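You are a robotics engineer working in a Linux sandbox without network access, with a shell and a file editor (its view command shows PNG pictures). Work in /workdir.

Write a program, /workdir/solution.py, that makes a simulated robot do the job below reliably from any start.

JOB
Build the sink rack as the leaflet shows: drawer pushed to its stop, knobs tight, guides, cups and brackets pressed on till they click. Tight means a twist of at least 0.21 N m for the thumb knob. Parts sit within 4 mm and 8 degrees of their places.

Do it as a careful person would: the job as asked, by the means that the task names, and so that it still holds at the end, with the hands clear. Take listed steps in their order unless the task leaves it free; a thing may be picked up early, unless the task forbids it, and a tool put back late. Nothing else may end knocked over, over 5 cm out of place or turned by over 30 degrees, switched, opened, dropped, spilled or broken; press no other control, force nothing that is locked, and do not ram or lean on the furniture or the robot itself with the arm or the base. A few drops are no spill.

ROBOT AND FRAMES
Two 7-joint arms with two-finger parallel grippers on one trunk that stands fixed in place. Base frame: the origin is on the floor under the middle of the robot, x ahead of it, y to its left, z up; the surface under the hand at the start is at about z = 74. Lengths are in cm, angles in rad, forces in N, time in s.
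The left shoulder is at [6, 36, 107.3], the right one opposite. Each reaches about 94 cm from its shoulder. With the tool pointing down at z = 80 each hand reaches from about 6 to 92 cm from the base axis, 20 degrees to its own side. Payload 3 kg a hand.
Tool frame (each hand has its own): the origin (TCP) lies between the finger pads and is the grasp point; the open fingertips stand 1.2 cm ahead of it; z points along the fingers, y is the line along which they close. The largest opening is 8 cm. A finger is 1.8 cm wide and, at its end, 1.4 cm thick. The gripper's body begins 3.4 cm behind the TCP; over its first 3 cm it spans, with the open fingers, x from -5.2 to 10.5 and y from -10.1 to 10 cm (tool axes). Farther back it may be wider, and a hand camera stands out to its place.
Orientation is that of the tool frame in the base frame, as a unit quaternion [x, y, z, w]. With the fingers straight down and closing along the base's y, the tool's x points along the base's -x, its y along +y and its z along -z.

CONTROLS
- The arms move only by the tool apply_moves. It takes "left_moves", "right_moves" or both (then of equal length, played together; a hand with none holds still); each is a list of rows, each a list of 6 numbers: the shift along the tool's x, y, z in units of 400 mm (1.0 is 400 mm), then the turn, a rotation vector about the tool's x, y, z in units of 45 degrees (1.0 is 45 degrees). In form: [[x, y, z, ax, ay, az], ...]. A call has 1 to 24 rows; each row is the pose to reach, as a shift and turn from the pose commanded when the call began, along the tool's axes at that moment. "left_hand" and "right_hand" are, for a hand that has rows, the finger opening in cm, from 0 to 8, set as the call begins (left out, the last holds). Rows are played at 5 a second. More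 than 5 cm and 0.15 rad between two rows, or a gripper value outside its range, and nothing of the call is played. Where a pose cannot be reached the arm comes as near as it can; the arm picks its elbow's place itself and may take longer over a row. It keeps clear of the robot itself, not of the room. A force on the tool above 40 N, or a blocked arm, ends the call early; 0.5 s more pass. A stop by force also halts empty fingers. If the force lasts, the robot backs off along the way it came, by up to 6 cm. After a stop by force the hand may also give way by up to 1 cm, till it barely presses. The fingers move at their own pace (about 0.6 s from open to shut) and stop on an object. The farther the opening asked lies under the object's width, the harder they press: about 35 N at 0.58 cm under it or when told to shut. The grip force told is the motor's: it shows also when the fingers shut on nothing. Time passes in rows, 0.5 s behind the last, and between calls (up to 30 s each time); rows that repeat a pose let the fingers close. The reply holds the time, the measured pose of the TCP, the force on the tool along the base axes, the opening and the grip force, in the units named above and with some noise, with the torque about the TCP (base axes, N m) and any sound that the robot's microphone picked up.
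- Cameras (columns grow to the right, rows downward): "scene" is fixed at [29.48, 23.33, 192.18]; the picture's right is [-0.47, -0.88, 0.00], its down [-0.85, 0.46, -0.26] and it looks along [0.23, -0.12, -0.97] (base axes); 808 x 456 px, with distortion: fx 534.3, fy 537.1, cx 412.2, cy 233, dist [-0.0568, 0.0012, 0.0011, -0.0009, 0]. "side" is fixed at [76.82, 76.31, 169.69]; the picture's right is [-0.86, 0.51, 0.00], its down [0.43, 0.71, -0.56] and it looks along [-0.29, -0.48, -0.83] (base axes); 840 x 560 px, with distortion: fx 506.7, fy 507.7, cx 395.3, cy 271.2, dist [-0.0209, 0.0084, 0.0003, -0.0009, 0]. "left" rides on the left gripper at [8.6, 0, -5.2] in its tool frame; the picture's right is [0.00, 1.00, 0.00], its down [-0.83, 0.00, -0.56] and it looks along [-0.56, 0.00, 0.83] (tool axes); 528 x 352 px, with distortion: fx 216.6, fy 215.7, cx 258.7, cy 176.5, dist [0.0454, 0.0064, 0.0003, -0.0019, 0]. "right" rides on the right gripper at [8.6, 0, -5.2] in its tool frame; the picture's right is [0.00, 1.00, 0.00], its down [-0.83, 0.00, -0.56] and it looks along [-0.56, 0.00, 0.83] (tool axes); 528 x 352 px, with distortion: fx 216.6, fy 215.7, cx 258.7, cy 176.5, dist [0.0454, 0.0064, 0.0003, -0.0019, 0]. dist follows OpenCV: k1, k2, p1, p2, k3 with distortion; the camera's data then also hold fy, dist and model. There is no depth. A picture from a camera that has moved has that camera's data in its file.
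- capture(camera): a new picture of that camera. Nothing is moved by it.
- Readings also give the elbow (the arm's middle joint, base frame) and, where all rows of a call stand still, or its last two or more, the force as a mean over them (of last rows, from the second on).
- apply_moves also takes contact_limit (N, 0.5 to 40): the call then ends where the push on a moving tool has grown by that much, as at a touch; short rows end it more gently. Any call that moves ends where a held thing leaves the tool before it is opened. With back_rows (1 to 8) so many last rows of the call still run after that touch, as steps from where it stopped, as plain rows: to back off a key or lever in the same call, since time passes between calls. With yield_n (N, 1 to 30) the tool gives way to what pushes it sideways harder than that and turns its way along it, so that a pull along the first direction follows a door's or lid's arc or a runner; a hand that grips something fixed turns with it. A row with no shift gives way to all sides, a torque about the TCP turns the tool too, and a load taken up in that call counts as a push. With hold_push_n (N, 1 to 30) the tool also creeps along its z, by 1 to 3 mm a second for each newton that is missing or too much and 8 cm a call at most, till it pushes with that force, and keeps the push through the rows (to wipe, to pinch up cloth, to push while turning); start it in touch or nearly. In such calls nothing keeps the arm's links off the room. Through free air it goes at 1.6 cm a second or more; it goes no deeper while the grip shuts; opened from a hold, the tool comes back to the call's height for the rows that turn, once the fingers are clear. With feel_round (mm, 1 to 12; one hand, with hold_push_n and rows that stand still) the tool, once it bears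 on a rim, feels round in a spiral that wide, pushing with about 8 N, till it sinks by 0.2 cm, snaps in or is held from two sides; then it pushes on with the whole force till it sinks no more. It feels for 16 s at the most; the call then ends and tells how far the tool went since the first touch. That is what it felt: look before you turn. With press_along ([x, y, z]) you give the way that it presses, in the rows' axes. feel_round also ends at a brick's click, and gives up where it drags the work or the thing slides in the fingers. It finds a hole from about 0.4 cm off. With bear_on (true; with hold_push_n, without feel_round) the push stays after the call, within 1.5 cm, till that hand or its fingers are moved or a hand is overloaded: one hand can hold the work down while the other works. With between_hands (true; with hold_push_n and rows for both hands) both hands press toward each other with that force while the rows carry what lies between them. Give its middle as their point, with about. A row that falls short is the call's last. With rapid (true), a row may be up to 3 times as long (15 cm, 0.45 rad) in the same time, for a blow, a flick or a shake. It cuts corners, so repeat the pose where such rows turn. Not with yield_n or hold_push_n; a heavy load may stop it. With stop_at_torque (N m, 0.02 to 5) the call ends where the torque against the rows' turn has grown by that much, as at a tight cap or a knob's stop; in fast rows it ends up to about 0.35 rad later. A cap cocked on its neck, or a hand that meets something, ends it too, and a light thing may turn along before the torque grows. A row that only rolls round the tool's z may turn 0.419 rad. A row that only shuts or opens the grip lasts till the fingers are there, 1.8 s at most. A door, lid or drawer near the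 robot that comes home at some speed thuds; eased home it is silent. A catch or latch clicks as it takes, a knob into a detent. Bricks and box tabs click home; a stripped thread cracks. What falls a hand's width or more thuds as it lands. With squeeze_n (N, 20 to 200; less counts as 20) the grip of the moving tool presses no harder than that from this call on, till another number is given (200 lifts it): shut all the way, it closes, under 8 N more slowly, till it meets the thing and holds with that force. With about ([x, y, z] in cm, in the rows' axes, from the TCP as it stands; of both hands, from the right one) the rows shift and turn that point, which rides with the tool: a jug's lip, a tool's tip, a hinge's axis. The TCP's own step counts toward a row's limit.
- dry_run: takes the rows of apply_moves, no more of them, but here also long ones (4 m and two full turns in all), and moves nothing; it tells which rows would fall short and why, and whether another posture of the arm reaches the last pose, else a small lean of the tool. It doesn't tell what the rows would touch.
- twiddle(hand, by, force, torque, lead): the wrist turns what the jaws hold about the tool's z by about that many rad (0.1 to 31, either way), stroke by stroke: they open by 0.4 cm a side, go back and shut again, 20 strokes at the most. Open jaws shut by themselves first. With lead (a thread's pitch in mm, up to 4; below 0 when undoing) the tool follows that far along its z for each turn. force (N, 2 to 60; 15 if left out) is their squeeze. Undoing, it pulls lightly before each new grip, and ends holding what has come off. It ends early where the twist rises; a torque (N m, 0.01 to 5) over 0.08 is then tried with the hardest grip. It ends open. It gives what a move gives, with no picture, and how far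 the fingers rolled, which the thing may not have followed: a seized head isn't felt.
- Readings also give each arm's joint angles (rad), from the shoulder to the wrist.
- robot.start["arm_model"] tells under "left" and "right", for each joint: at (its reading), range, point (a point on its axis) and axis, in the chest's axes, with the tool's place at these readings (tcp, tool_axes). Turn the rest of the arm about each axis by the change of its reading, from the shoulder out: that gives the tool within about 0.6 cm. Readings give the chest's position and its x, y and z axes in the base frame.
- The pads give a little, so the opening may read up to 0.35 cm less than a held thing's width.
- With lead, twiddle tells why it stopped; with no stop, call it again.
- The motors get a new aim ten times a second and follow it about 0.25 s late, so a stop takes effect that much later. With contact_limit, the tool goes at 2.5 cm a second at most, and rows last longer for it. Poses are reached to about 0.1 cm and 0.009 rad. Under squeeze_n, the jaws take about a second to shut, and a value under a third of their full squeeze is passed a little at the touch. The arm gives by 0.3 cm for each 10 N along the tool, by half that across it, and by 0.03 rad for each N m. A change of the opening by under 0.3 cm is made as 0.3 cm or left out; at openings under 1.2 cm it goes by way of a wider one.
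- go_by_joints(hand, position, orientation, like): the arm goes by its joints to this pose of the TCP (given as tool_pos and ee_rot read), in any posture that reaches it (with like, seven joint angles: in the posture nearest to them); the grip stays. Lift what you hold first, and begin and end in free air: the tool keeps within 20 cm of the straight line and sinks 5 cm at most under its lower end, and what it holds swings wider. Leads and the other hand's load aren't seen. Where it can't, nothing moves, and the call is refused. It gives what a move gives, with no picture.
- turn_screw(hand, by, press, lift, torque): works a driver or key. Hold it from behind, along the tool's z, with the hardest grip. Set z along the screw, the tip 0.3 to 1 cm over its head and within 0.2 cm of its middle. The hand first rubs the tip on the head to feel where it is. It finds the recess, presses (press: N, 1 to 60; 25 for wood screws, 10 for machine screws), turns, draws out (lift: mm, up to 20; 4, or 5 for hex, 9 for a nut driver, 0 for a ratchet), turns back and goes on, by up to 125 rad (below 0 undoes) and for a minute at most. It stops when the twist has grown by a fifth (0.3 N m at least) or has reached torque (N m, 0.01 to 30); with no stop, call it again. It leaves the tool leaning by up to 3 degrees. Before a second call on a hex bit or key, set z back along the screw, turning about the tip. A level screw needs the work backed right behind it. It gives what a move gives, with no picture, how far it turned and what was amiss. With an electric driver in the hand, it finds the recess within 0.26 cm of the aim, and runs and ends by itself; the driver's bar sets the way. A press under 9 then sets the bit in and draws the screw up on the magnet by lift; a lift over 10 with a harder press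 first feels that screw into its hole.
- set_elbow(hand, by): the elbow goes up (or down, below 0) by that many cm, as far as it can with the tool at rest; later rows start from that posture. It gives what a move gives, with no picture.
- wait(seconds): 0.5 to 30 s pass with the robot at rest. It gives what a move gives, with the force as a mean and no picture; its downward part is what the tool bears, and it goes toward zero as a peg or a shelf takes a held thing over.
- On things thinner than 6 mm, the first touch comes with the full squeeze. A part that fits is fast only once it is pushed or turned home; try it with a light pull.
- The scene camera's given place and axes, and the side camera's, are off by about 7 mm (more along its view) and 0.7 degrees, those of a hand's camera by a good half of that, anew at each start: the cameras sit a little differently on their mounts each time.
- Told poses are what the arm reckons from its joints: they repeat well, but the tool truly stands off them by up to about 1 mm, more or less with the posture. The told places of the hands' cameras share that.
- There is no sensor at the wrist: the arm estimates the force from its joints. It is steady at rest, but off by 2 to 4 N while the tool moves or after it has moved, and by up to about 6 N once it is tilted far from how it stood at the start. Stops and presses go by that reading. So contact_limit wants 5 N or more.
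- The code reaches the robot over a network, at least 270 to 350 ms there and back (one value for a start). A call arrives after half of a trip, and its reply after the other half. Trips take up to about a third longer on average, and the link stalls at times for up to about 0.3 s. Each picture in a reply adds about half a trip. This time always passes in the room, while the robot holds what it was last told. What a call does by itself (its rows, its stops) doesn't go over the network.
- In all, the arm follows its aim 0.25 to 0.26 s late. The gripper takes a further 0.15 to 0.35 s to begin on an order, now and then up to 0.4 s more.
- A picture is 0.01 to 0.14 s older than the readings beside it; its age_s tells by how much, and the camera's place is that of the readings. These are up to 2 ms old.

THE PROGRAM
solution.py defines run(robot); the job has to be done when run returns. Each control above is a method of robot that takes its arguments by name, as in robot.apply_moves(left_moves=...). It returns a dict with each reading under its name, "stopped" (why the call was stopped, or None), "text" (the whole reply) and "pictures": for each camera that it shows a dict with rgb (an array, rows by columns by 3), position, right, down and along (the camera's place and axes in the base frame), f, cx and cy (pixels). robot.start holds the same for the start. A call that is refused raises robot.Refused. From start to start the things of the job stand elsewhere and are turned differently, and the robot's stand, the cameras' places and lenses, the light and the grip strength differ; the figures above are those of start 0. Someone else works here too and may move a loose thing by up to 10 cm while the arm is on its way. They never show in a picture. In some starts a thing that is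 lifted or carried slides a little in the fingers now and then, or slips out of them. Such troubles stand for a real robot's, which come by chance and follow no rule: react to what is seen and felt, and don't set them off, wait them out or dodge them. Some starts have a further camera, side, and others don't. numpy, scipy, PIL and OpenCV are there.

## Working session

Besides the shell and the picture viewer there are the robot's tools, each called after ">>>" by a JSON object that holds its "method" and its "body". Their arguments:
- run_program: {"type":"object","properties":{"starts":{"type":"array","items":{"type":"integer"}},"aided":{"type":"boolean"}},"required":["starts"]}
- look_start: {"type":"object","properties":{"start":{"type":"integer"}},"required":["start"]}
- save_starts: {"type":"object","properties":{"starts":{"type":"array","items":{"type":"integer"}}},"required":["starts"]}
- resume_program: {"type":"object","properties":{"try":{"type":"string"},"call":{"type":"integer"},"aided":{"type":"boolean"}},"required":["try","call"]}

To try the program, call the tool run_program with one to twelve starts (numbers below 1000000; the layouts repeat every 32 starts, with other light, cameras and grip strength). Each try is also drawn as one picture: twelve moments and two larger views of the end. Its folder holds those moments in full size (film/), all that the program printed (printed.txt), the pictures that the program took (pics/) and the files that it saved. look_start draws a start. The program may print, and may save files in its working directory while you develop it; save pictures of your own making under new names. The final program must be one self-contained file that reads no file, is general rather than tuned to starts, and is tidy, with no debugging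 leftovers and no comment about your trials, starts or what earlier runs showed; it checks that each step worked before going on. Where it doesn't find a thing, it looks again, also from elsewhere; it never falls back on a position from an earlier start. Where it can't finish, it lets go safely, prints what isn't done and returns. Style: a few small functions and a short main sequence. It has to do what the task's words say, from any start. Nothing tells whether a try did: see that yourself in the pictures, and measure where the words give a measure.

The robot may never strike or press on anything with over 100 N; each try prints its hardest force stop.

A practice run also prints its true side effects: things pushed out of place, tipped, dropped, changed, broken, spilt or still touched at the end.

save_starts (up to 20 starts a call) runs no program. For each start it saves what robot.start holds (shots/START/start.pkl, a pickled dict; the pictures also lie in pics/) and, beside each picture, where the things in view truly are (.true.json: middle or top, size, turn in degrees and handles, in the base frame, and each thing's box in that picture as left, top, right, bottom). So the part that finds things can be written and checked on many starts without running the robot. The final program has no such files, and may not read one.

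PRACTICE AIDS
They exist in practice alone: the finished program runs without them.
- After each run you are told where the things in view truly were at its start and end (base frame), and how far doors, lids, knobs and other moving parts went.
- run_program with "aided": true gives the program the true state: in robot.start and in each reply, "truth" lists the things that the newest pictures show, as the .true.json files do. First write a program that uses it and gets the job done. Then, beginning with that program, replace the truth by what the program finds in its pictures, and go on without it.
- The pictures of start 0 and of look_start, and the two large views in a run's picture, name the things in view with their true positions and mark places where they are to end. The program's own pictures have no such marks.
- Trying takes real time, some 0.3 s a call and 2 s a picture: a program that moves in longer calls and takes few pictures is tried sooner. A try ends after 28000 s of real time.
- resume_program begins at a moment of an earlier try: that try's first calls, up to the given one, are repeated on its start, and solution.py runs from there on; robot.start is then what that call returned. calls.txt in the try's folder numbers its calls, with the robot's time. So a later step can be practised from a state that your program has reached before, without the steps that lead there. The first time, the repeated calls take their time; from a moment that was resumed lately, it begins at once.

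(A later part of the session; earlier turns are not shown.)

```bash
cd /workdir; cat src/a_geom.py src/b_models.py
```

```text
"""Builds the sink rack with two arms, guided by the hand cameras.

Every part is found by fitting its model to pictures. A part that lies the wrong way for its place is
passed from hand to hand until one hand has a grip that can fit it. Lengths are in cm; a pose is a
4 x 4 matrix.
"""
import contextlib
import copy
import functools
import itertools
from dataclasses import dataclass, field, replace

import cv2
import numpy as np
from scipy.linalg import eigh
from scipy.ndimage import map_coordinates
from scipy.spatial.transform import Rotation

cv2.setNumThreads(1)
RANDOM = np.random.default_rng(0)
X, Y, Z = np.eye(3)
SAME = np.eye(4)
TABLE, TABLE_DEPTH = 74.0, 70.0


class Trouble(Exception):
    """A step did not go as it should."""


class Blocked(Trouble):
    """An arm has no way to where it was to go."""


# ------------------------------------------------------------------ geometry

def unit(v):
    return v / (np.linalg.norm(v, axis=-1, keepdims=True) + 1e-12)


def shift(*v):
    pose = np.eye(4)
    pose[:3, 3] = np.ravel(v)
    return pose


def turn(axis, degrees):
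    pose = np.eye(4)
    pose[:3, :3] = cv2.Rodrigues(unit(np.asarray(axis, float)) * np.radians(degrees))[0]
    return pose


def frame(origin, approach, closing):
    """Pose with its z along `approach` and its y toward `closing`."""
    z = unit(np.asarray(approach, float))
    y = unit(closing - np.dot(closing, z) * z)
    pose = shift(origin)
    pose[:3, :3] = np.column_stack([np.cross(y, z), y, z])
    return pose


def inv(pose):
    return np.linalg.inv(pose)


def carry(pose, points):
    """The points as one pose, or each of many poses, carries them."""
    points = np.asarray(points, float)
    origin = pose[..., :3, 3] if points.ndim == 1 else pose[..., None, :3, 3]
    return points @ np.swapaxes(pose[..., :3, :3], -1, -2) + origin


def twist(pose):
    """Shift and rotation vector of a pose."""
    return np.concatenate([pose[..., :3, 3], Rotation.from_matrix(pose[..., :3, :3]).as_rotvec()], axis=-1)


def untwist(six):
    pose = shift(six[:3])
    pose[:3, :3] = cv2.Rodrigues(np.array(six[3:], float))[0]
    return pose


def gap(a, b):
    """Distance and angle (degrees) between two poses."""
    six = twist(inv(a) @ b)
    return np.linalg.norm(six[:3]), np.degrees(np.linalg.norm(six[3:]))


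def raised(pose, height):
    return shift(0, 0, height) @ pose


def backed(pose, distance):
    return pose @ shift(0, 0, -distance)


def spaced(a, b, pitch):
    """Points at the middles of equal steps from a to b."""
    count = max(1, int(round(np.linalg.norm(b - a) / pitch)))
    return a + np.outer((np.arange(count) + 0.5) / count, b - a)


def circle(radius, a=0.0, b=0.0, sides=20):
    angles = np.arange(sides) * 2 * np.pi / sides
    return np.c_[a + radius * np.cos(angles), b + radius * np.sin(angles)]


def oblong(xs, ys):
    return [(xs[0], ys[0]), (xs[1], ys[0]), (xs[1], ys[1]), (xs[0], ys[1])]


def about(middle, half):
    return middle - half, middle + half


def anticlockwise(outline):
    flat = np.array(outline, float)
    return flat if cv2.contourArea(flat.astype(np.float32), oriented=True) > 0 else flat[::-1]


class Prism:
    """A convex outline drawn out along one axis; `curved` marks an outline that stands for a curve."""

    def __init__(self, outline, span, tint=None, axis=2, curved=False):
        flat, up = anticlockwise(outline), np.eye(3)[axis]
        bottom, top = (np.roll(np.c_[flat, np.full(len(flat), level)], axis + 1, axis=1) for level in sorted(span))
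        sides = unit(np.cross(np.roll(bottom, -1, axis=0) - bottom, up))
        self.tint, self.corners = tint, np.vstack([bottom, top])
        self.normals = np.vstack([sides, -up, up])
        self.offsets = np.r_[(sides * bottom).sum(1), -up @ bottom[0], up @ top[0]]
        self.edges = []
        for i, j in zip(range(len(flat)), np.roll(range(len(flat)), -1)):
            self.edges += [(bottom[i], bottom[j], sides[i], -up, False), (top[i], top[j], sides[i], up, False),
                           (bottom[j], top[j], sides[i], sides[j], curved)]


def block(xs, ys, zs, tint=None):
    return Prism(oblong(xs, ys), zs, tint)


def cylinder(radius, span, tint=None, at=(0, 0), axis=2):
    return Prism(circle(radius, *at), span, tint, axis, curved=True)


def walls(xs, ys, zs, thick, tint=None):
    inner = (ys[0] + thick, ys[1] - thick)
    return [block(xs, (ys[0], inner[0]), zs, tint), block(xs, (inner[1], ys[1]), zs, tint),
            block((xs[0], xs[0] + thick), inner, zs, tint), block((xs[1] - thick, xs[1]), inner, zs, tint)]


class Shape:
    """A union of prisms, with points along its edges. `marks` are patches on top: (outline, height, tint)."""

    def __init__(self, pieces, marks=(), pitch=0.3):
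        self.pieces = pieces
        self.corners = np.vstack([piece.corners for piece in pieces])
        self.middle = (self.corners.min(0) + self.corners.max(0)) / 2
        self.radius = np.linalg.norm(self.corners - self.middle, axis=1).max()
        self.normals = np.vstack([piece.normals for piece in pieces])
        self.offsets = np.concatenate([piece.offsets for piece in pieces])
        self.firsts = np.cumsum([0] + [len(piece.offsets) for piece in pieces[:-1]])
        self.patches = [(piece.corners, piece.tint) for piece in pieces if piece.tint]
        edges = [(*edge, False) for piece in pieces for edge in piece.edges]
        for outline, height, tint in marks:
            ring = np.c_[anticlockwise(outline), np.full(len(outline), height)]
            self.patches.append((ring, tint))
            edges += [(a, b, Z, Z, False, True) for a, b in zip(ring, np.roll(ring, -1, axis=0))]
        self.patch_corners = np.array([corner for corners, _ in self.patches for corner in corners])
        self.patch_firsts = np.cumsum([0] + [len(corners) for corners, _ in self.patches])
        runs = [spaced(a, b, pitch) for a, b, *_ in edges]
        points, edge_of = np.vstack(runs), np.repeat(np.arange(len(edges)), [len(run) for run in runs])
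        start, end, face_a, face_b, curved, mark = (np.array(column)[edge_of] for column in zip(*edges))
        along = unit(end - start)
        keep = mark | np.where(curved, self.depth(points + 0.01 * face_a) > 0, self.is_crease(points, along, face_a))
        self.points, self.along, self.face_a, self.face_b, self.curved = (column[keep] for column in (points, along, face_a, face_b, curved))

    def depth(self, points):
        """About the distance from the surface, below zero inside."""
        return np.maximum.reduceat(points @ self.normals.T - self.offsets, self.firsts, axis=1).min(1)

    def is_crease(self, points, along, face):
        """Whether the union really has an edge there, not a seam in a flat face or inside it."""
        across = np.cross(along, face)
        angles = (np.arange(24) + 0.5) * np.pi / 12
        inside = sum(self.depth(points + 0.02 * (np.cos(a) * face + np.sin(a) * across)) < 1e-6 for a in angles)
        return (inside != 12) & (inside < 23)

    def hides(self, points, eye, margin=-0.012):
        """Whether the shape, grown by the margin, lies between each point and the eye."""
        near = points @ self.normals.T - self.offsets - margin
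        slope = (eye @ self.normals.T - self.offsets - margin) - near
        crossing = -near / np.where(np.abs(slope) < 1e-9, 1e-9, slope)
        enter = np.maximum.reduceat(np.where(slope < -1e-9, crossing, 0.0), self.firsts, axis=1)
        leave = np.minimum.reduceat(np.where(slope < -1e-9, 1.0, crossing), self.firsts, axis=1)
        return (enter < np.minimum(leave, 1.0)).any(1)

    def seen_from(self, eye):
        """Indices of the edge points that show from the eye."""
        to_eye = eye - self.points
        front_a, front_b = (to_eye * self.face_a).sum(1) > 0, (to_eye * self.face_b).sum(1) > 0
        index = np.flatnonzero(np.where(self.curved, front_a != front_b, front_a | front_b))
        return index[~self.hides(self.points[index], eye)]


# ------------------------------------------------------------------ the hand

FINGERTIP, HALF_FINGER, WIDEST = 1.2, 0.9, 8.0
BODY = np.array([[(-2.2, -10.1, -5.0), (2.2, 10.1, -3.4)], [(-3.1, -10.1, -10.3), (3.1, 10.1, -5.0)],
                 [(3.0, -2.0, -9.5), (10.5, 2.0, -4.8)], [(-5.2, -1.8, -8.8), (-3.0, 1.8, -4.6)],
                 [(-4.4, -4.4, -16.0), (4.4, 4.4, -10.3)]]) + [(-0.5, -0.5, -0.5), (0.5, 0.5, 0.2)]
HAND_BALLS = np.array([(0, y, -7, 4.6) for y in (-7.5, -2.5, 2.5, 7.5)] + [(0, y, -1.3, 2.6) for y in (-3.5, 0, 3.5)]
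                      + [(8, 0, -7, 3.4), (0, 0, -13, 5), (0, 0, -21, 6.5)], float)


def hand_boxes(narrow, wide):
    """Lowest and highest corners of the boxes that the hand fills between two openings."""
    steps = [(HALF_FINGER, 1.4, -0.5, FINGERTIP), (1.05, 2.0, -1.7, -0.5), (1.05, 2.7, -3.4, -1.7)]
    fingers = [[(-half, narrow / 2, back), (half, wide / 2 + thick, front)] for half, thick, back, front in steps]
    return np.vstack([fingers, np.sort(np.multiply(fingers, (1, -1, 1)), axis=1), BODY])


def skin(boxes, pitches):
    """Points on the faces of the boxes."""
    points = []
    for (low, high), pitch in zip(boxes, pitches):
        grid = np.array(list(itertools.product(*(np.linspace(a, b, int((b - a) / pitch) + 2) for a, b in zip(low, high)))))
        points.append(grid[((grid == low) | (grid == high)).any(1)])
    return np.vstack(points)


@functools.lru_cache(64)
def hand_skin(narrow, wide):
    return skin(hand_boxes(narrow, wide), [0.7] * 6 + [1.4] * 4 + [2.5])


def outside(boxes, points):
    """How far the nearest of the points is from the boxes."""
    return np.maximum(boxes[:, None, 0] - points, points - boxes[:, None, 1]).max(2).min()


def box_gaps(boxes, others, poses):
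    """Least gap between the boxes and the other boxes, for each pose of these."""
    theirs = poses[:, :3, :3].swapaxes(1, 2)
    mine = np.broadcast_to(np.eye(3), theirs.shape)
    axes = np.concatenate([mine, theirs, unit(np.cross(mine[:, :, None], theirs[:, None])).reshape(-1, 9, 3)], axis=1).swapaxes(1, 2)
    (a, half_a), (b, half_b) = ((some.mean(-2) @ along, np.ptp(some, axis=-2) / 2 @ np.abs(along))
                                for some, along in ((boxes, axes), (others, theirs @ axes)))
    b += poses[:, None, :3, 3] @ axes
    return (np.abs(a[:, :, None] - b[:, None]) - half_a[:, :, None] - half_b[:, None]).max(3).min((1, 2))


def finger_pieces(opening):
    outlines = [[(0, -0.5), (0, 1.2), (1.35, 1.2), (1.65, -0.5)], [(0.8, -0.5), (1.65, -0.5), (2.1, -1.5), (1.1, -1.5)],
                [(1.1, -1.5), (2.1, -1.5), (2.8, -2.8), (2.8, -4.5), (1.6, -4.5)]]
    return [Prism((np.array(outline) + (opening / 2, 0)) * (side, 1), about(0, half), tint, axis=0)
            for side in (-1, 1) for outline, half, tint in zip(outlines, (0.95, 1.0, 1.05), ('dark', None, None))]


# ------------------------------------------------------------------ the parts

@dataclass(eq=False)
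class Grip:
    """Where the tool stands on a part. `fits` marks a grip with which the part can be put in its place. The open fingers
    leave `play` on each side and may stay back by `give`. Grips of one `family` differ only by a turn that leaves the part alike."""
    pose: np.ndarray
    width: float
    cost: float
    fits: bool
    play: float
    give: float
    family: int = 0

    @property
    def opening(self):
        return min(WIDEST, self.width + 2 * self.play)

    def boxes(self):
        """What the hand fills as it comes in along its axis and closes."""
        return hand_boxes(self.width, self.opening) - [[[0, 0, 6], [0, 0, 0]]]


def pinch(tip, approach, closing, width, tilts=(0,), cost=0.0, fits=False, play=0.7, give=0.45):
    """Grips whose fingertips come as far as `tip`: one for each tilt and each side for the camera."""
    grips = []
    for tilt in tilts:
        lead = FINGERTIP * np.cos(np.radians(tilt)) + HALF_FINGER * abs(np.sin(np.radians(tilt)))
        pose = frame(tip - lead * approach, approach, closing) @ turn(Y, tilt)
        grips += [Grip(pose @ turn(Z, roll), width, cost + abs(tilt) / 40, fits, play, give) for roll in (0, 180)]
    return grips


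def leaning(*degrees):
    return (0, *degrees, *(-angle for angle in degrees))


@dataclass(eq=False)
class Kind:
    """A sort of thing. Each of its `cues` is a tint, the points where it may show best and the size of the patch; `rests` are
    the ways it can lie flat and `leans` some ways it can lean; `alike` are the turns that leave it the same, `twins` those
    that leave it nearly so but for some dark `telltales`, and `spin` is the axis about which it is round. `plain` is the merit
    that it has when well seen."""
    name: str
    shape: Shape
    cues: list = ()
    rests: list = field(default_factory=lambda: [SAME])
    leans: list = field(default_factory=list)
    grips: list = field(default_factory=list)
    alike: list = field(default_factory=lambda: [SAME])
    spin: np.ndarray = None
    yaws: range = range(0, 360, 15)
    margin: float = 0.05
    twins: list = ()
    dark_parts: list = ()
    plain: float = 0.55

    def levers(self, pose):
        """How far the thing, in that pose, reaches out from each of the room's axes through its middle."""
        corners = (self.shape.corners - self.shape.middle) @ pose[:3, :3].T
        return np.sqrt(((corners ** 2).sum(1, keepdims=True) - corners ** 2).max(0))

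    def spread(self, pose):
        """How far off a first guess at its pose may be."""
        loose, levers = bool(self.leans), self.levers(pose)
        return np.r_[[0.4 + 0.05 * self.shape.radius] * 2, 0.3 * loose, [0.12 * loose] * 2, 0.4 / np.sqrt(levers[2] + 3)]

    def slack(self, pose):
        """How far off a good guess may be."""
        turning = np.minimum(0.35 / self.levers(pose), 0.15)
        return np.r_[0.35, 0.35, 0.15, turning[:2] if self.leans else [0.004] * 2, turning[2]]

    def angle(self, pose, other):
        """Degrees between two poses, as far as they can be told apart."""
        if self.spin is None:
            return min(gap(pose @ same, other)[1] for same in self.alike)
        axis = other[:3, :3] @ self.spin
        return np.degrees(np.arccos(np.clip(max((pose @ same)[:3, :3] @ self.spin @ axis for same in self.alike), -1, 1)))

    def __post_init__(self):
        grips = []
        for (family, grip), same in itertools.product(enumerate(self.grips), self.alike):
            pose = same @ grip.pose
            fresh = all(np.abs(pose - other.pose).max() > 1e-6 for other in grips)
            if fresh and outside(grip.boxes(), carry(inv(pose), self.shape.points)) > -0.04:
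                grips.append(replace(grip, pose=pose, family=family))
        self.grips = grips


def turns(axis, count):
    return [turn(axis, 360 * k / count) for k in range(count)]


SIDES = (-1, 1)
PLATE_TOP, POST_LENGTH, SHELF_FLOOR, SHELF_TOP, SHELF_WALL = 1.38, 12.5, 0.4, 2.85, 7.1
STUDS = [(11.0 * u, 5.5 * v) for v in (1, -1) for u in SIDES]
RACK_MIDDLE, GUIDE_SPAN, BRACKET_SPAN, CUP_SPAN = -0.1, 8.9, 5.88, 4.22


def base_kind():
    pieces = [block(about(0, 12.6), about(0, 8.1), (0, PLATE_TOP), 'white'),
              block(about(0, 5.95), (7.54, 8.1), (PLATE_TOP, 2.7), 'dark')]
    for u, v in STUDS:
        pieces += walls(about(u, 1.2), about(v + RACK_MIDDLE, 1.2), (PLATE_TOP, 3.77), 0.3, 'white')
    holes = [(circle(0.33, u * GUIDE_SPAN, RACK_MIDDLE + v * 2.6, 12), PLATE_TOP, 'dark') for u in SIDES for v in SIDES]
    grips = [grip for u, v in STUDS for grip in pinch((u, v + RACK_MIDDLE, 1.9), -Z, Y, 2.4, leaning(15, 30), fits=True)]
    return Kind('base', Shape(pieces, holes), [('white', (0, 0, 1.2), 18), ('dark', (0, 7.8, 2.2), 3)], grips=grips, plain=0.46)


def guide_kind():
    pieces = [block(about(0, 0.5), about(0, 3.8), (0, 2), 'dark')]
    pieces += [cylinder(0.29, (-0.78, 0), 'dark', (0, v * 2.6)) for v in SIDES]
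    grips = pinch((0, 0, 0.25), -Z, X, 1, leaning(15, 30), fits=True) + pinch((0, 0, 1.1), -Z, X, 1, leaning(20), 1, True)
    grips += pinch((0, 2.3, 0.25), -Z, X, 1, leaning(20), 0.6, give=1.1) + pinch((0, 0, 1.7), Z, X, 1, cost=0.6, give=1.1)
    for v in (-1.1, 0, 1.1):
        grips += pinch((-0.3, v, 1), -X, Z, 2, leaning(15, 30), give=0.5)
    grips += pinch((0, 2.1, 1), -Y, X, 1, leaning(25)) + pinch((-0.3, 0, 1), -X, Y, 7.6, leaning(15, 30), 7)
    rests = [turn(Y, 90), SAME, turn(Y, 180)]
    leans = [turn(Y, 90) @ turn(Z, side * 12) for side in SIDES] + [turn(Y, 110), turn(Y, 70)]
    return Kind('guide', Shape(pieces, pitch=0.2), [('dark', [(0, 0, 1), (0, 2.4, 1)], 3.5)], rests, leans, grips, turns(Z, 2),
                twins=[shift(Z) @ roll @ shift(-Z) for roll in turns(Y, 8)[1:]], dark_parts=[Shape(pieces[:1]), Shape(pieces[1:], pitch=0.15)], plain=0.66)


def drawer_kind():
    pieces = walls(about(0, 8.25), about(0, 6.5), (0, 6), 0.25, 'beige')
    pieces += [block(about(0, 8), about(0, 6.25), (0, 0.3), 'beige'), block(about(0, 2), (-8.1, -6.5), (3.4, 4.7))]
    grips = pinch((0, 6.38, 3.9), -Z, Y, 0.25, leaning(15, 30), 2.5, True, 1.0)
    for u in SIDES:
        grips += pinch((u * 8.13, 0, 3.9), -Z, X, 0.25, leaning(15, 30), fits=True, play=1.0)
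        grips += pinch((u * 3.5, -6.38, 3.9), -Z, Y, 0.25, leaning(15), 3, True, 1.0)
    return Kind('drawer', Shape(pieces, pitch=0.5), [('beige', (0, 0, 3), 13)], grips=grips, twins=[turn(Z, 180)],
                dark_parts=[Shape(pieces[-1:], pitch=0.2)], plain=0.5)


def post_kind():
    pieces = [block(about(0, 0.8), about(0, 0.8), (0, POST_LENGTH), 'wood'), cylinder(0.28, (POST_LENGTH, 14.1))]
    grips = pinch((0, 0, 10.7), -Z, Y, 1.6, leaning(15, 30), fits=True)
    for height in (3, 6.2):
        grips += pinch((-0.65, 0, height), -X, Y, 1.6, leaning(20), 0.3)
    return Kind('post', Shape(pieces), [('wood', (0, 0, 7), 2)], [SAME, turn(Y, 90)], [turn(Y, 80)], grips, turns(Z, 4),
                twins=turns(Z, 16)[1:4])


def shelf_kind():
    pieces = [block(about(0, 12.5), about(0, 7.3), (0, SHELF_FLOOR), 'white')]
    pieces += walls(about(0, 8.64), about(0, 7.3), (SHELF_FLOOR, SHELF_TOP), 0.39, 'white')
    pieces += [block(about(0, 4), (-7.33, -7.3), (0.62, 2.2), 'green')]
    for v, span, half in ((-SHELF_WALL, BRACKET_SPAN, 1.14), (SHELF_WALL, CUP_SPAN, 2.26)):
        pieces += [block(about(a * span + b * half, 0.12), about(v, 0.2), (SHELF_TOP, 3.16), 'dark') for a in SIDES for b in SIDES]
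    marks = [(oblong(about(0, 4), (-6.5, -4.5)), SHELF_FLOOR, 'green')]
    marks += [(circle(0.47, u, v, 12), SHELF_FLOOR, 'dark') for u, v in STUDS]
    grips = []
    for side in SIDES:
        grips += pinch((0, side * SHELF_WALL, 0.8), -Z, Y, 0.39, leaning(15, 30), fits=True, play=0.9)
        grips += pinch((side * 8.45, 0, 0.8), -Z, X, 0.39, leaning(15, 30), 0.8, True, 0.9)
    return Kind('shelf', Shape(pieces, marks), [('green', (0, -5.5, SHELF_FLOOR), 4)], grips=grips, plain=0.38)


def knob_kind():
    pieces = [cylinder(0.8, (0, 2.2), 'brass'), cylinder(1.4, (2.2, 3.76), 'dark')]
    grips = pinch((0, 0, 2.3), -Z, Y, 2.8, fits=True) + pinch((-0.95, 0, 3.1), -X, Y, 2.8, leaning(15, 30))
    grips += pinch((-0.95, 0, 1.05), -X, Y, 1.6, leaning(15, 30), 0.2) + pinch((0, 0, 1.6), Z, Y, 1.6, cost=0.2)
    grips += pinch((-0.95, 0, 1.88), -X, Z, 3.76, leaning(22), 1.5, give=0.85)
    rests, leans = ([turn(Y, tilt) for tilt in tilts] for tilts in ((90, 0, 180), (76, 64, 103)))
    cues = [('brass', (0, 0, 1.1), 2), ('dark', (0, 0, 3.5), 3)]
    return Kind('knob', Shape(pieces, pitch=0.2), cues, rests, leans, grips, turns(Z, 16), Z)


def hook(half, tint):
    """The cap and the lip that go over a wall of the shelf; the lip lies toward -y."""
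    lip = [(-0.22, 0), (-0.55, 0), (-0.55, -1.2), (-0.5, -1.2), (-0.22, -0.95)]
    return [block(about(0, half), about(0, 0.55), (0, 1), tint), Prism(lip, about(0, half), tint, axis=0)]


def bracket_kind():
    leg = [(0.22, 0), (0.55, 0), (0.55, -2.4), (0.5, -2.4), (0.22, -2.15)]
    arm = [[(0.55, -2.4), (0.55, -0.4), (2.05, -0.4), (2.2, -0.55), (2.2, -2.4)], oblong((2.2, 3.3), (-2.4, -1.8)),
           [(3.75, -2.4), (3.75, -0.4), (3.45, -0.4), (3.3, -0.55), (3.3, -2.4)]]
    pieces = hook(0.9, 'orange') + [Prism(leg, about(0, 0.9), 'orange', axis=0)]
    pieces += [Prism(outline, about(0, 0.6), 'orange', axis=0) for outline in arm]
    grips = pinch((0, 0, -0.2), -Z, Y, 1.1, leaning(15, 30), fits=True) + pinch((0, 2.0, -2.0), -Z, X, 1.2, leaning(20), 0.5)
    grips += pinch((0, 2.1, -0.75), Z, X, 1.2, leaning(20, 40)) + pinch((0, 1.2, -1.6), -Y, X, 1.2, leaning(20), 0.2)
    for side in SIDES:
        grips += pinch((side * 0.45, 0, 0.8), side * X, Y, 1.1, leaning(15, 30), give=0.9)
        grips += pinch((side * 0.3, 1.6, -0.8), side * X, Y, 4.3, leaning(15, 30), 1, give=0.6)
        grips += pinch((side * 0.45, 1.8, -1.4), side * X, Z, 2, leaning(15, 30), 0.5, give=0.7)
    rests, leans = ([turn(Y, side * tilt) @ turn(Z, side * -5.6) for side in SIDES for tilt in tilts] for tilts in ((90,), (105, 75)))
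    rests += [SAME, turn(X, 90), turn(X, -90), turn(X, 203)]
    return Kind('bracket', Shape(pieces, pitch=0.15), [('orange', (0, 1.1, -1), 3.5)], rests, leans, grips)


def cup_kind():
    pieces = hook(2.0, 'green') + [block(about(0, 2.5), ys, (-6, 0), 'green') for ys in ((0.22, 0.5), (4.57, 4.85))]
    pieces += [Prism([(u * 2.8, 0.52), (u * 2.5, 0.22), (u * 2.5, 4.85), (u * 2.8, 4.55)], (-6, 0), 'green') for u in SIDES]
    pieces += [block(about(0, 2.5), (0.5, 4.57), (-6, -5.7), 'green')]
    grips = pinch((0, 0, -0.6), -Z, Y, 1.1, leaning(15, 30), fits=True) + pinch((0, 2.9, -2.2), -Z, X, 5.6, leaning(20), 0.5, give=1)
    grips += pinch((0, 2.5, -3.8), Z, X, 5.6, leaning(25), 0.2) + pinch((0, 2.53, -3.8), Z, Y, 4.63, leaning(25), 0.2)
    for side in SIDES:
        grips += pinch((0, 2.53 + side * 0.1, -4.3), side * Y, X, 5.6, leaning(15, 30), give=1.2)
        grips += pinch((-side * 0.4, 2.53, -4.3), side * X, Y, 4.63, leaning(15, 30), give=1.5)
    rests = [SAME, turn(X, 81), turn(X, -90), turn(Y, 90), turn(Y, -90)]
    return Kind('cup', Shape(pieces), [('green', (0, 2.4, -3), 6)], rests, [turn(X, 193)], grips)


def rod_kind():
    pieces = [cylinder(0.48, about(0, 6.8), 'brass', axis=0)]
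    pieces += [cylinder(0.72, (side * 6.8, side * 7.65), 'brass', axis=0) for side in SIDES]
    grips = pinch((0, 0, -0.5), -Z, Y, 0.96, leaning(20), fits=True, give=0.6)
    grips += pinch((2.6, 0, -0.5), -Z, Y, 0.96, leaning(20), 0.6, True, give=0.6)
    grips += pinch((5.7, 0, -0.5), -Z, Y, 0.96, leaning(20), 2, give=0.6)
    return Kind('rod', Shape(pieces), [('brass', [(0, 0, 0), (3, 0, 0), (6, 0, 0)], 3.5)], [SAME], [turn(Y, 8), turn(Y, 16)], grips,
                [a @ b for a in turns(X, 24) for b in turns(Z, 2)], X, range(0, 360, 10))


def tray_kind(fixtures):
    pieces = [block(about(0, 13.17), about(0, 15.67), (0, 0.4), 'grey'), *walls(about(0, 13.5), about(0, 16), (0, 1.05), 0.33, 'grey')]
    pieces += [block(about(u, a), about(v, b), (0.4, top), 'grey') for u, v, a, b, top in fixtures]
    return Kind('tray', Shape(pieces, pitch=0.6), margin=0, plain=0.4)


def leaflet_kind():
    drawings = [(u, v, 1.5, 1.0) for u, v in ((5, 24), (-15, 13.5), (-5, 13.5), (5, 13.5), (15, 13.5), (-10, 5))]
    marks = [(oblong(about(u, a), about(v, b)), 0, 'beige') for u, v, a, b in drawings]
    marks += [(oblong((7.8, 12.2), (8, 9)), 0, 'green')]
    return Kind('leaflet', Shape([block(about(0, 21), (0.5, 31), (-0.5, 0), 'white')], marks, 1.0), rests=[turn(X, 61)])


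@functools.lru_cache(16)
def hand_kind(opening):
    body = [block(*zip(low, high)) for low, high in BODY]
    return Kind('hand', Shape(finger_pieces(opening) + body, pitch=99), margin=0.25)


BASE, GUIDE, DRAWER, POST, SHELF = base_kind(), guide_kind(), drawer_kind(), post_kind(), shelf_kind()
KNOB, BRACKET, CUP, ROD, LEAFLET = knob_kind(), bracket_kind(), cup_kind(), rod_kind(), leaflet_kind()
DRAWER_TRAY = tray_kind([(7.5, -6.8, 4.5, 0.2, 3.15), (10, 0.45, 0.92, 0.9, 1.9), (10, 10.4, 0.92, 0.9, 1.9),
                         (-5, -13.1, 0.3, 1, 1.8), (5, -13.1, 0.3, 1, 1.8)])
SHELF_TRAY = tray_kind([(u * 3.2, -4.97, 1.25, 1.25, 2) for u in (-3, -1, 1, 3)]
                       + [(u * 3.3, -11.55, 0.22, 0.22, 1.2) for u in (-3, -1, 1, 3)])
FLOORS = {DRAWER_TRAY: 0.4, SHELF_TRAY: 0.4, BASE: PLATE_TOP, DRAWER: 0.3, SHELF: SHELF_FLOOR}
COUNTS = {BASE: 1, DRAWER: 1, SHELF: 1, POST: 4, CUP: 2, ROD: 1, KNOB: 4, BRACKET: 2, GUIDE: 2}


@dataclass(eq=False)
class Thing:
    """A thing where it is; `fitted` marks a part of the rack, `stuck` lists the headings in which it would not slide."""
    kind: Kind
    pose: np.ndarray
    fitted: bool = False
    stuck: list = field(default_factory=list)

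    @property
    def middle(self):
        return carry(self.pose, self.kind.shape.middle)


UNSEEN = Thing(Kind('room that may be taken', Shape([block((25, 110), (-70, 85), (0, 15), 'white'),
                                                     block((76, 110), (-35, 50), (0, 26))], pitch=99)), shift(0, 0, TABLE))
```

```bash
cd /workdir; cat src/c_motion.py
```

```text
# ------------------------------------------------------------------ room to move

class Relief:
    """How high things stand over each spot of the table, as they are and grown sideways."""
    CELL, CORNER, SIZE = 0.2, np.array([15.0, -80.0]), np.array([520, 880])

    def __init__(self, things, ground):
        self.top = ground.astype(np.float32)
        for thing in things:
            for piece in thing.kind.shape.pieces:
                self.add(piece, thing.pose)
        self.near, self.wide = (cv2.dilate(self.top, np.ones((size, size))) for size in (3, 21))

    def crowding(self):
        """How much stands round each spot."""
        return cv2.GaussianBlur(self.wide - TABLE, (0, 0), 5 / self.CELL)

    def add(self, piece, pose):
        corners = carry(pose, piece.corners)
        cells = (corners[:, :2] - self.CORNER) / self.CELL
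        low, high = (np.clip(end, 0, self.SIZE).astype(int) for end in (cells.min(0) - 1, cells.max(0) + 2))
        if (high > low).all():
            covered = np.zeros(high - low, np.uint8)
            cv2.fillConvexPoly(covered, cv2.convexHull(((cells - low)[:, ::-1] * 16).astype(np.int32)), 1, shift=4)
            spots = self.CORNER + (np.argwhere(covered) + low) * self.CELL - pose[:2, 3]
            normals = piece.normals @ pose[:3, :3].T
            up = normals[:, 2] > 0.3
            roof = pose[2, 3] + ((piece.offsets[up] - spots @ normals[up, :2].T) / normals[up, 2]).min(1)
            window = self.top[low[0]:high[0], low[1]:high[1]]
            window[covered > 0] = np.maximum(window[covered > 0], np.minimum(roof, corners[:, 2].max()))

    @classmethod
    def under(cls, points, layer):
        cells = np.clip(np.rint((points[..., :2] - cls.CORNER) / cls.CELL).astype(int), 0, cls.SIZE - 1)
        return layer[cells[..., 0], cells[..., 1]]

    def headroom(self, points, layer):
        """Least height of each set of points over what lies under them."""
        return (points[..., 2] - self.under(points, layer)).min(-1)


BALL_BOTTOM = np.vstack([-Z] + [np.c_[circle(np.sin(a), sides=10), np.full(10, -np.cos(a))] for a in (0.7, 1.35)])


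def undersides(balls):
    points = balls[..., None, :3] + balls[..., None, 3:] * BALL_BOTTOM
    return points.reshape(*balls.shape[:-2], -1, 3)


def apart(balls, others):
    """Least gap between two sets of balls (x, y, z, radius)."""
    a, b = balls[..., :, None, :], others[..., None, :, :]
    return (np.linalg.norm(a[..., :3] - b[..., :3], axis=-1) - a[..., 3] - b[..., 3]).min((-1, -2))


def between(start, goal, step=4.7, long_way=False):
    """Poses on the straight way to the goal; `long_way` rolls the other way round the tool's axis."""
    change = inv(start) @ goal
    x, y, z, w = Rotation.from_matrix(change[:3, :3]).as_quat()
    roll = (np.degrees(2 * np.arctan2(z, w)) + 180) % 360 - 180
    swing = twist(change @ turn(Z, -roll))[3:]
    roll -= 360 * np.sign(roll) * long_way
    angle = np.hypot(np.linalg.norm(swing), np.radians(roll))
    count = int(max(np.linalg.norm(change[:3, 3]) / step, angle / 0.14)) + 1
    return [start @ untwist(np.r_[change[:3, 3], swing] * t) @ turn(Z, roll * t) for t in np.arange(1, count + 1) / count]


def arch(heights):
    """The lowest line without dips that stays over the heights."""
    line = np.array(heights, float)
    for i, j in itertools.combinations(range(len(line)), 2):
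        line[i:j + 1] = np.maximum(line[i:j + 1], np.linspace(heights[i], heights[j], j - i + 1))
    return line


# ------------------------------------------------------------------ the arms

DOWN = frame((0, 0, 0), -Z, Y)
EASY_POSTURE = np.array([0, 0.2, 0, 1.9, 0, 1.0, 0])
POSTURE_PULL = np.array([0, 0, 0.25, 0, 0.08, 0, 0])
EASY_REACH, FULL_REACH = 51, 79


@dataclass
class Way:
    """Poses that `rise` and `poses` that go on to a goal. The arm would `miss` them by that much; the way is `clear` if the
    other arm leaves room, and `smooth` if the arm's present posture suits it."""
    rise: list
    poses: list
    miss: float
    clear: bool
    smooth: bool


class Arm:
    """One arm: its readings, its kinematics and what it holds (`load`, by `grip`, at `hold` in the tool's frame)."""

    def __init__(self, shop, side):
        self.shop, self.side, self.load, self.grip, self.hold = shop, side, None, None, SAME
        start = shop.robot.start
        model, chest = start['arm_model'][side], np.array(start['chest axes'])
        self.at, self.home, self.limits = self.joints, self.pose, np.array(model['range'])
        self.limits[3, 0], self.limits[5] = 0.5, (-0.1, 3.0)
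        self.axes, self.pivots = np.array(model['axis']) @ chest, np.array(model['point']) @ chest + start['chest position']
        self.screws = np.zeros((7, 4, 4))
        self.screws[:, :3, :3] = np.cross(np.eye(3), unit(self.axes)[:, None])
        self.screws[:, :3, 3] = np.cross(self.pivots, unit(self.axes))
        self.camera_fix = SAME

    def reading(self, name):
        return np.array(self.shop.readings[f'{self.side}_{name}'], float)

    @property
    def joints(self):
        return self.reading('joint angles')

    @property
    def width(self):
        return float(self.reading('width'))

    @property
    def pose(self):
        pose = shift(self.reading('tool_pos'))
        pose[:3, :3] = Rotation.from_quat(self.reading('ee_rot')).as_matrix()
        return pose

    @property
    def other(self):
        return next(arm for arm in self.shop.arms if arm is not self)

    def reach(self, spot):
        return np.linalg.norm((spot - self.pivots[0])[:2])

    def chain(self, joints):
        """Tool poses, and the joints' pivots and axes, for many postures."""
        angles = (joints - self.at)[:, :, None, None]
        steps = SAME + np.sin(angles) * self.screws + (1 - np.cos(angles)) * (self.screws @ self.screws)
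        links = np.stack(list(itertools.accumulate(steps.swapaxes(0, 1), np.matmul)), axis=1)
        pivots, axes = (np.einsum('nkij,kj->nki', links[..., :3, :3], v) for v in (self.pivots, self.axes))
        return links[:, 6] @ self.home, pivots + links[..., :3, 3], axes

    def approach(self, joints, goals, pull):
        """One step of the postures toward the goals, and how far off they were."""
        tools, pivots, axes = self.chain(joints)
        turning = Rotation.from_matrix(goals[:, :3, :3] @ tools[:, :3, :3].swapaxes(1, 2)).as_rotvec()
        miss = np.c_[(goals - tools)[:, :3, 3] / 40, turning]
        size = np.linalg.norm(miss, axis=1, keepdims=True)
        lever = np.concatenate([np.cross(axes, tools[:, None, :3, 3] - pivots) / 40, axes], axis=2)
        cramp = np.maximum(0, self.limits[:, 0] + 0.4 - joints) - np.maximum(0, joints - self.limits[:, 1] + 0.4)
        drift = pull * (0.3 * cramp - POSTURE_PULL * joints)
        wanted = miss * np.minimum(1, 0.6 / (size + 1e-9)) - np.einsum('nki,nk->ni', lever, drift)
        step = lever @ np.linalg.solve(lever.swapaxes(1, 2) @ lever + 2e-3 * np.eye(6), wanted[..., None])
        return joints + drift + step[..., 0], size[:, 0] * 40

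    def strain(self, joints):
        """A cost for postures near the ends of the joints' travel or with a twisted arm."""
        margin = np.minimum(joints - self.limits[:, 0], self.limits[:, 1] - joints)
        cost = 8 * (np.maximum(0, 0.5 - margin) ** 2).sum(1) + 0.25 * joints[:, 4] ** 2 + 0.25 * joints[:, 2] ** 2
        return np.where(margin.min(1) > 0.08, cost, np.inf)

    def postures(self, goals):
        """A posture for each goal and its strain, endless where the goal is out of reach."""
        joints, roll = np.tile(EASY_POSTURE, (len(goals), 1)), self.limits[6].mean()
        for pull in [1] * 16 + [0] * 5:
            joints, miss = self.approach(joints, goals, pull)
            joints[:, :6] = np.clip(joints[:, :6], *self.limits[:6].T)
            joints[:, 6] = (joints[:, 6] - roll + np.pi) % (2 * np.pi) + roll - np.pi
        return joints, np.where(miss < 0.3, self.strain(joints), np.inf)

    def follow(self, poses):
        """The postures along a way from where the arm is, and the worst miss on it."""
        joints, postures, worst = self.joints[None], [], 0
        for pose in poses:
            for pull in (0.5, 0, 0):
                joints, miss = self.approach(joints, pose[None], pull)
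                joints = np.clip(joints, *self.limits.T)
            postures.append(joints[0])
            worst = max(worst, miss[0])
        return np.array(postures), worst

    def balls(self, joints=None):
        """Balls that cover the arm (the first six) and its hand, for each posture."""
        tools, pivots, axes = self.chain(self.joints[None] if joints is None else joints)
        wrist, elbow = pivots[:, 5], pivots[:, 3]
        centres = [wrist + 6 * axes[:, 5], wrist - 6 * axes[:, 5], 0.7 * wrist + 0.3 * elbow, 0.4 * wrist + 0.6 * elbow,
                   elbow, (elbow + pivots[:, 0]) / 2]
        centres = np.concatenate([np.stack(centres, axis=1), carry(tools, HAND_BALLS[:, :3])], axis=1)
        radii = np.r_[6, 6, 8.5, 8.5, 9, 9, HAND_BALLS[:, 3]]
        return np.concatenate([centres, np.broadcast_to(radii[:, None], (*centres.shape[:2], 1))], axis=2)

    def boxes(self):
        """Boxes that cover the hand and its load, in the tool's frame."""
        if not self.load:
            return hand_boxes(0, WIDEST)
        corners = carry(self.hold, self.load.kind.shape.corners)
        return np.vstack([hand_boxes(self.width, self.width), [[corners.min(0), corners.max(0)]]])

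    def arm_gaps(self, joints, others):
        """Least gap between this arm and the other, but for that between the hands, for each pair of postures."""
        mine, theirs = self.balls(joints), self.other.balls(others)
        return np.minimum(apart(mine[:, :6], theirs), apart(mine, theirs[:, :6]))

    def gaps(self, joints):
        """How near this arm comes to the other in each of the postures."""
        hands = box_gaps(self.boxes(), self.other.boxes(), inv(self.chain(joints)[0]) @ self.other.pose)
        return np.minimum(hands, self.arm_gaps(joints, self.other.joints[None]))

    def keeps_clear(self, joints, clearance):
        """Whether the postures stay that far from the other arm, or about as far as this arm is now."""
        return self.gaps(joints).min() > min(clearance, self.gaps(self.joints[None])[0] - 0.5)

    def costs(self, goals, relief):
        """Strain of each goal, endless where the arm cannot take it or would touch things; and the postures."""
        joints, strain = self.postures(goals)
        clear = relief.headroom(undersides(self.balls(joints)[:, :6]), relief.wide) > 0
        return np.where(clear & (backed(goals, 6)[:, 0, 3] < self.shop.wall - 15), strain, np.inf), joints

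    def outline(self):
        """Points of the hand and its load, or of the empty hand at any opening, in the tool's frame."""
        if not self.load:
            return hand_skin(0, WIDEST)
        return np.vstack([hand_skin(*[round(self.width, 1)] * 2), carry(self.hold, self.load.kind.shape.points[::3])])

    def play(self, poses, opening=None, **options):
        """Moves through the poses; returns the last reply."""
        if opening is not None:
            options[f'{self.side}_hand'] = float(np.clip(opening, 0, WIDEST))
        for first in range(0, len(poses), 21):
            batch = np.array(poses[first:first + 21])
            rows = twist(inv(self.pose) @ batch) / np.repeat([40, np.pi / 4], 3)
            reply = self.shop.call('apply_moves', **{f'{self.side}_moves': rows.tolist()}, **options)
            if reply['stopped'] or np.greater(gap(self.pose, batch[-1]), (1.5, 4)).any():
                break
        return reply

    def glide(self, poses, opening=None):
        """Moves through the poses in free air."""
        stopped = self.play(poses, opening)['stopped']
        if stopped:
            raise Trouble(f'the {self.side} arm was stopped: {stopped}')

    def slide(self, goal, step=2.5, opening=None):
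        self.glide(between(self.pose, goal, step), opening)

    def withdraw(self, distance):
        """Draws the hand back along its axis, slowly at first."""
        start = self.pose
        self.slide(backed(start, 3), 0.8)
        self.slide(backed(start, distance), 3.5)

    def route(self, goal, relief, long_way, clearance):
        """The way up, over whatever stands between, and down to the goal."""
        start, (step, margin) = self.pose, (2.3, 1.5 + self.load.kind.shape.radius / 4) if self.load else (3.5, 1.5)
        level = np.array([start] + between(start, goal, step, long_way))
        heights = level[:, 2, 3] + np.maximum(0, margin - relief.headroom(carry(level, self.outline()), relief.wide))
        for _ in range(2):
            level[:, 2, 3] = arch(heights)
            joints, miss = self.follow(level)
            room = relief.headroom(undersides(self.balls(joints)[:, :6]), relief.wide)
            heights = level[:, 2, 3] + np.maximum(0, 1 - room)
            if room.min() > 0:
                break
        level[:, 2, 3] = arch(heights)
        rise = between(start, level[0], step) + [level[0]] if level[0, 2, 3] > start[2, 3] + 0.2 else []
        poses = [pose for a, b in zip(level, level[1:]) for pose in between(a, b)]
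        poses += [level[-1]] + between(level[-1], goal, 2.3) if level[-1, 2, 3] > goal[2, 3] + 0.01 else []
        twisted = abs(self.joints[2]) > 1.4 and not self.shop.holder
        return Way(rise, poses + [goal], miss, self.keeps_clear(joints, clearance), miss < 3 and not twisted)

    def way_to(self, goal, clearance):
        relief = self.shop.relief()
        way = self.route(goal, relief, False, clearance)
        return way if way.miss < 1 else min(way, self.route(goal, relief, True, clearance), key=lambda way: way.miss)

    def swing_over(self, goal):
        """Takes the tool over the goal in a fresh posture by way of the joints, high over the table, if the robot finds a way."""
        high, above = (raised(pose, max(0, 116 - pose[2, 3])) for pose in (self.pose, goal))
        if self.keeps_clear(self.follow(between(self.pose, high))[0], 0.5):
            self.slide(high, 4.5)
            with contextlib.suppress(Blocked):
                self.shop.call('go_by_joints', hand=self.side, position=above[:3, 3].tolist(),
                               orientation=Rotation.from_matrix(above[:3, :3]).as_quat().tolist(),
                               like=self.postures(goal[None])[0][0].tolist())

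    def pursue(self, way, opening=None):
        """Follows the way, or else swings over its end and comes down. The fingers open once they have room."""
        goal = way.poses[-1]
        for swing in (not (way.clear and way.smooth), True):
            if swing:
                self.swing_over(goal)
                way = self.way_to(goal, 0.5)
            if way.clear and way.miss < 3:
                if way.rise and (opening or 0) > self.width + 1:
                    self.glide(way.rise)
                    way.rise = []
                self.glide(way.rise + way.poses, opening)
                if np.less(gap(self.pose, goal), (1, 3)).all():
                    return
        raise Blocked(f'the {self.side} arm finds no way')

    def travel(self, goal, opening=None, clearance=3.0):
        """Takes the tool to the goal, clear of the things and of the other arm, which makes room if its hand is empty."""
        way = self.way_to(goal, clearance)
        if not (self.other.load or way.clear and way.smooth):
            self.other.park()
            way = self.way_to(goal, clearance)
        if not way.clear:
            raise Blocked('the other arm is in the way')
        self.pursue(way, opening)

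    def park(self):
        """Takes the hand out of the way, if it can."""
        rest = shift(40, self.pivots[0, 1] * 1.45, 112) @ DOWN
        if gap(self.pose, rest)[0] > 5:
            with contextlib.suppress(Blocked):
                self.pursue(self.way_to(rest, 0.5))
```

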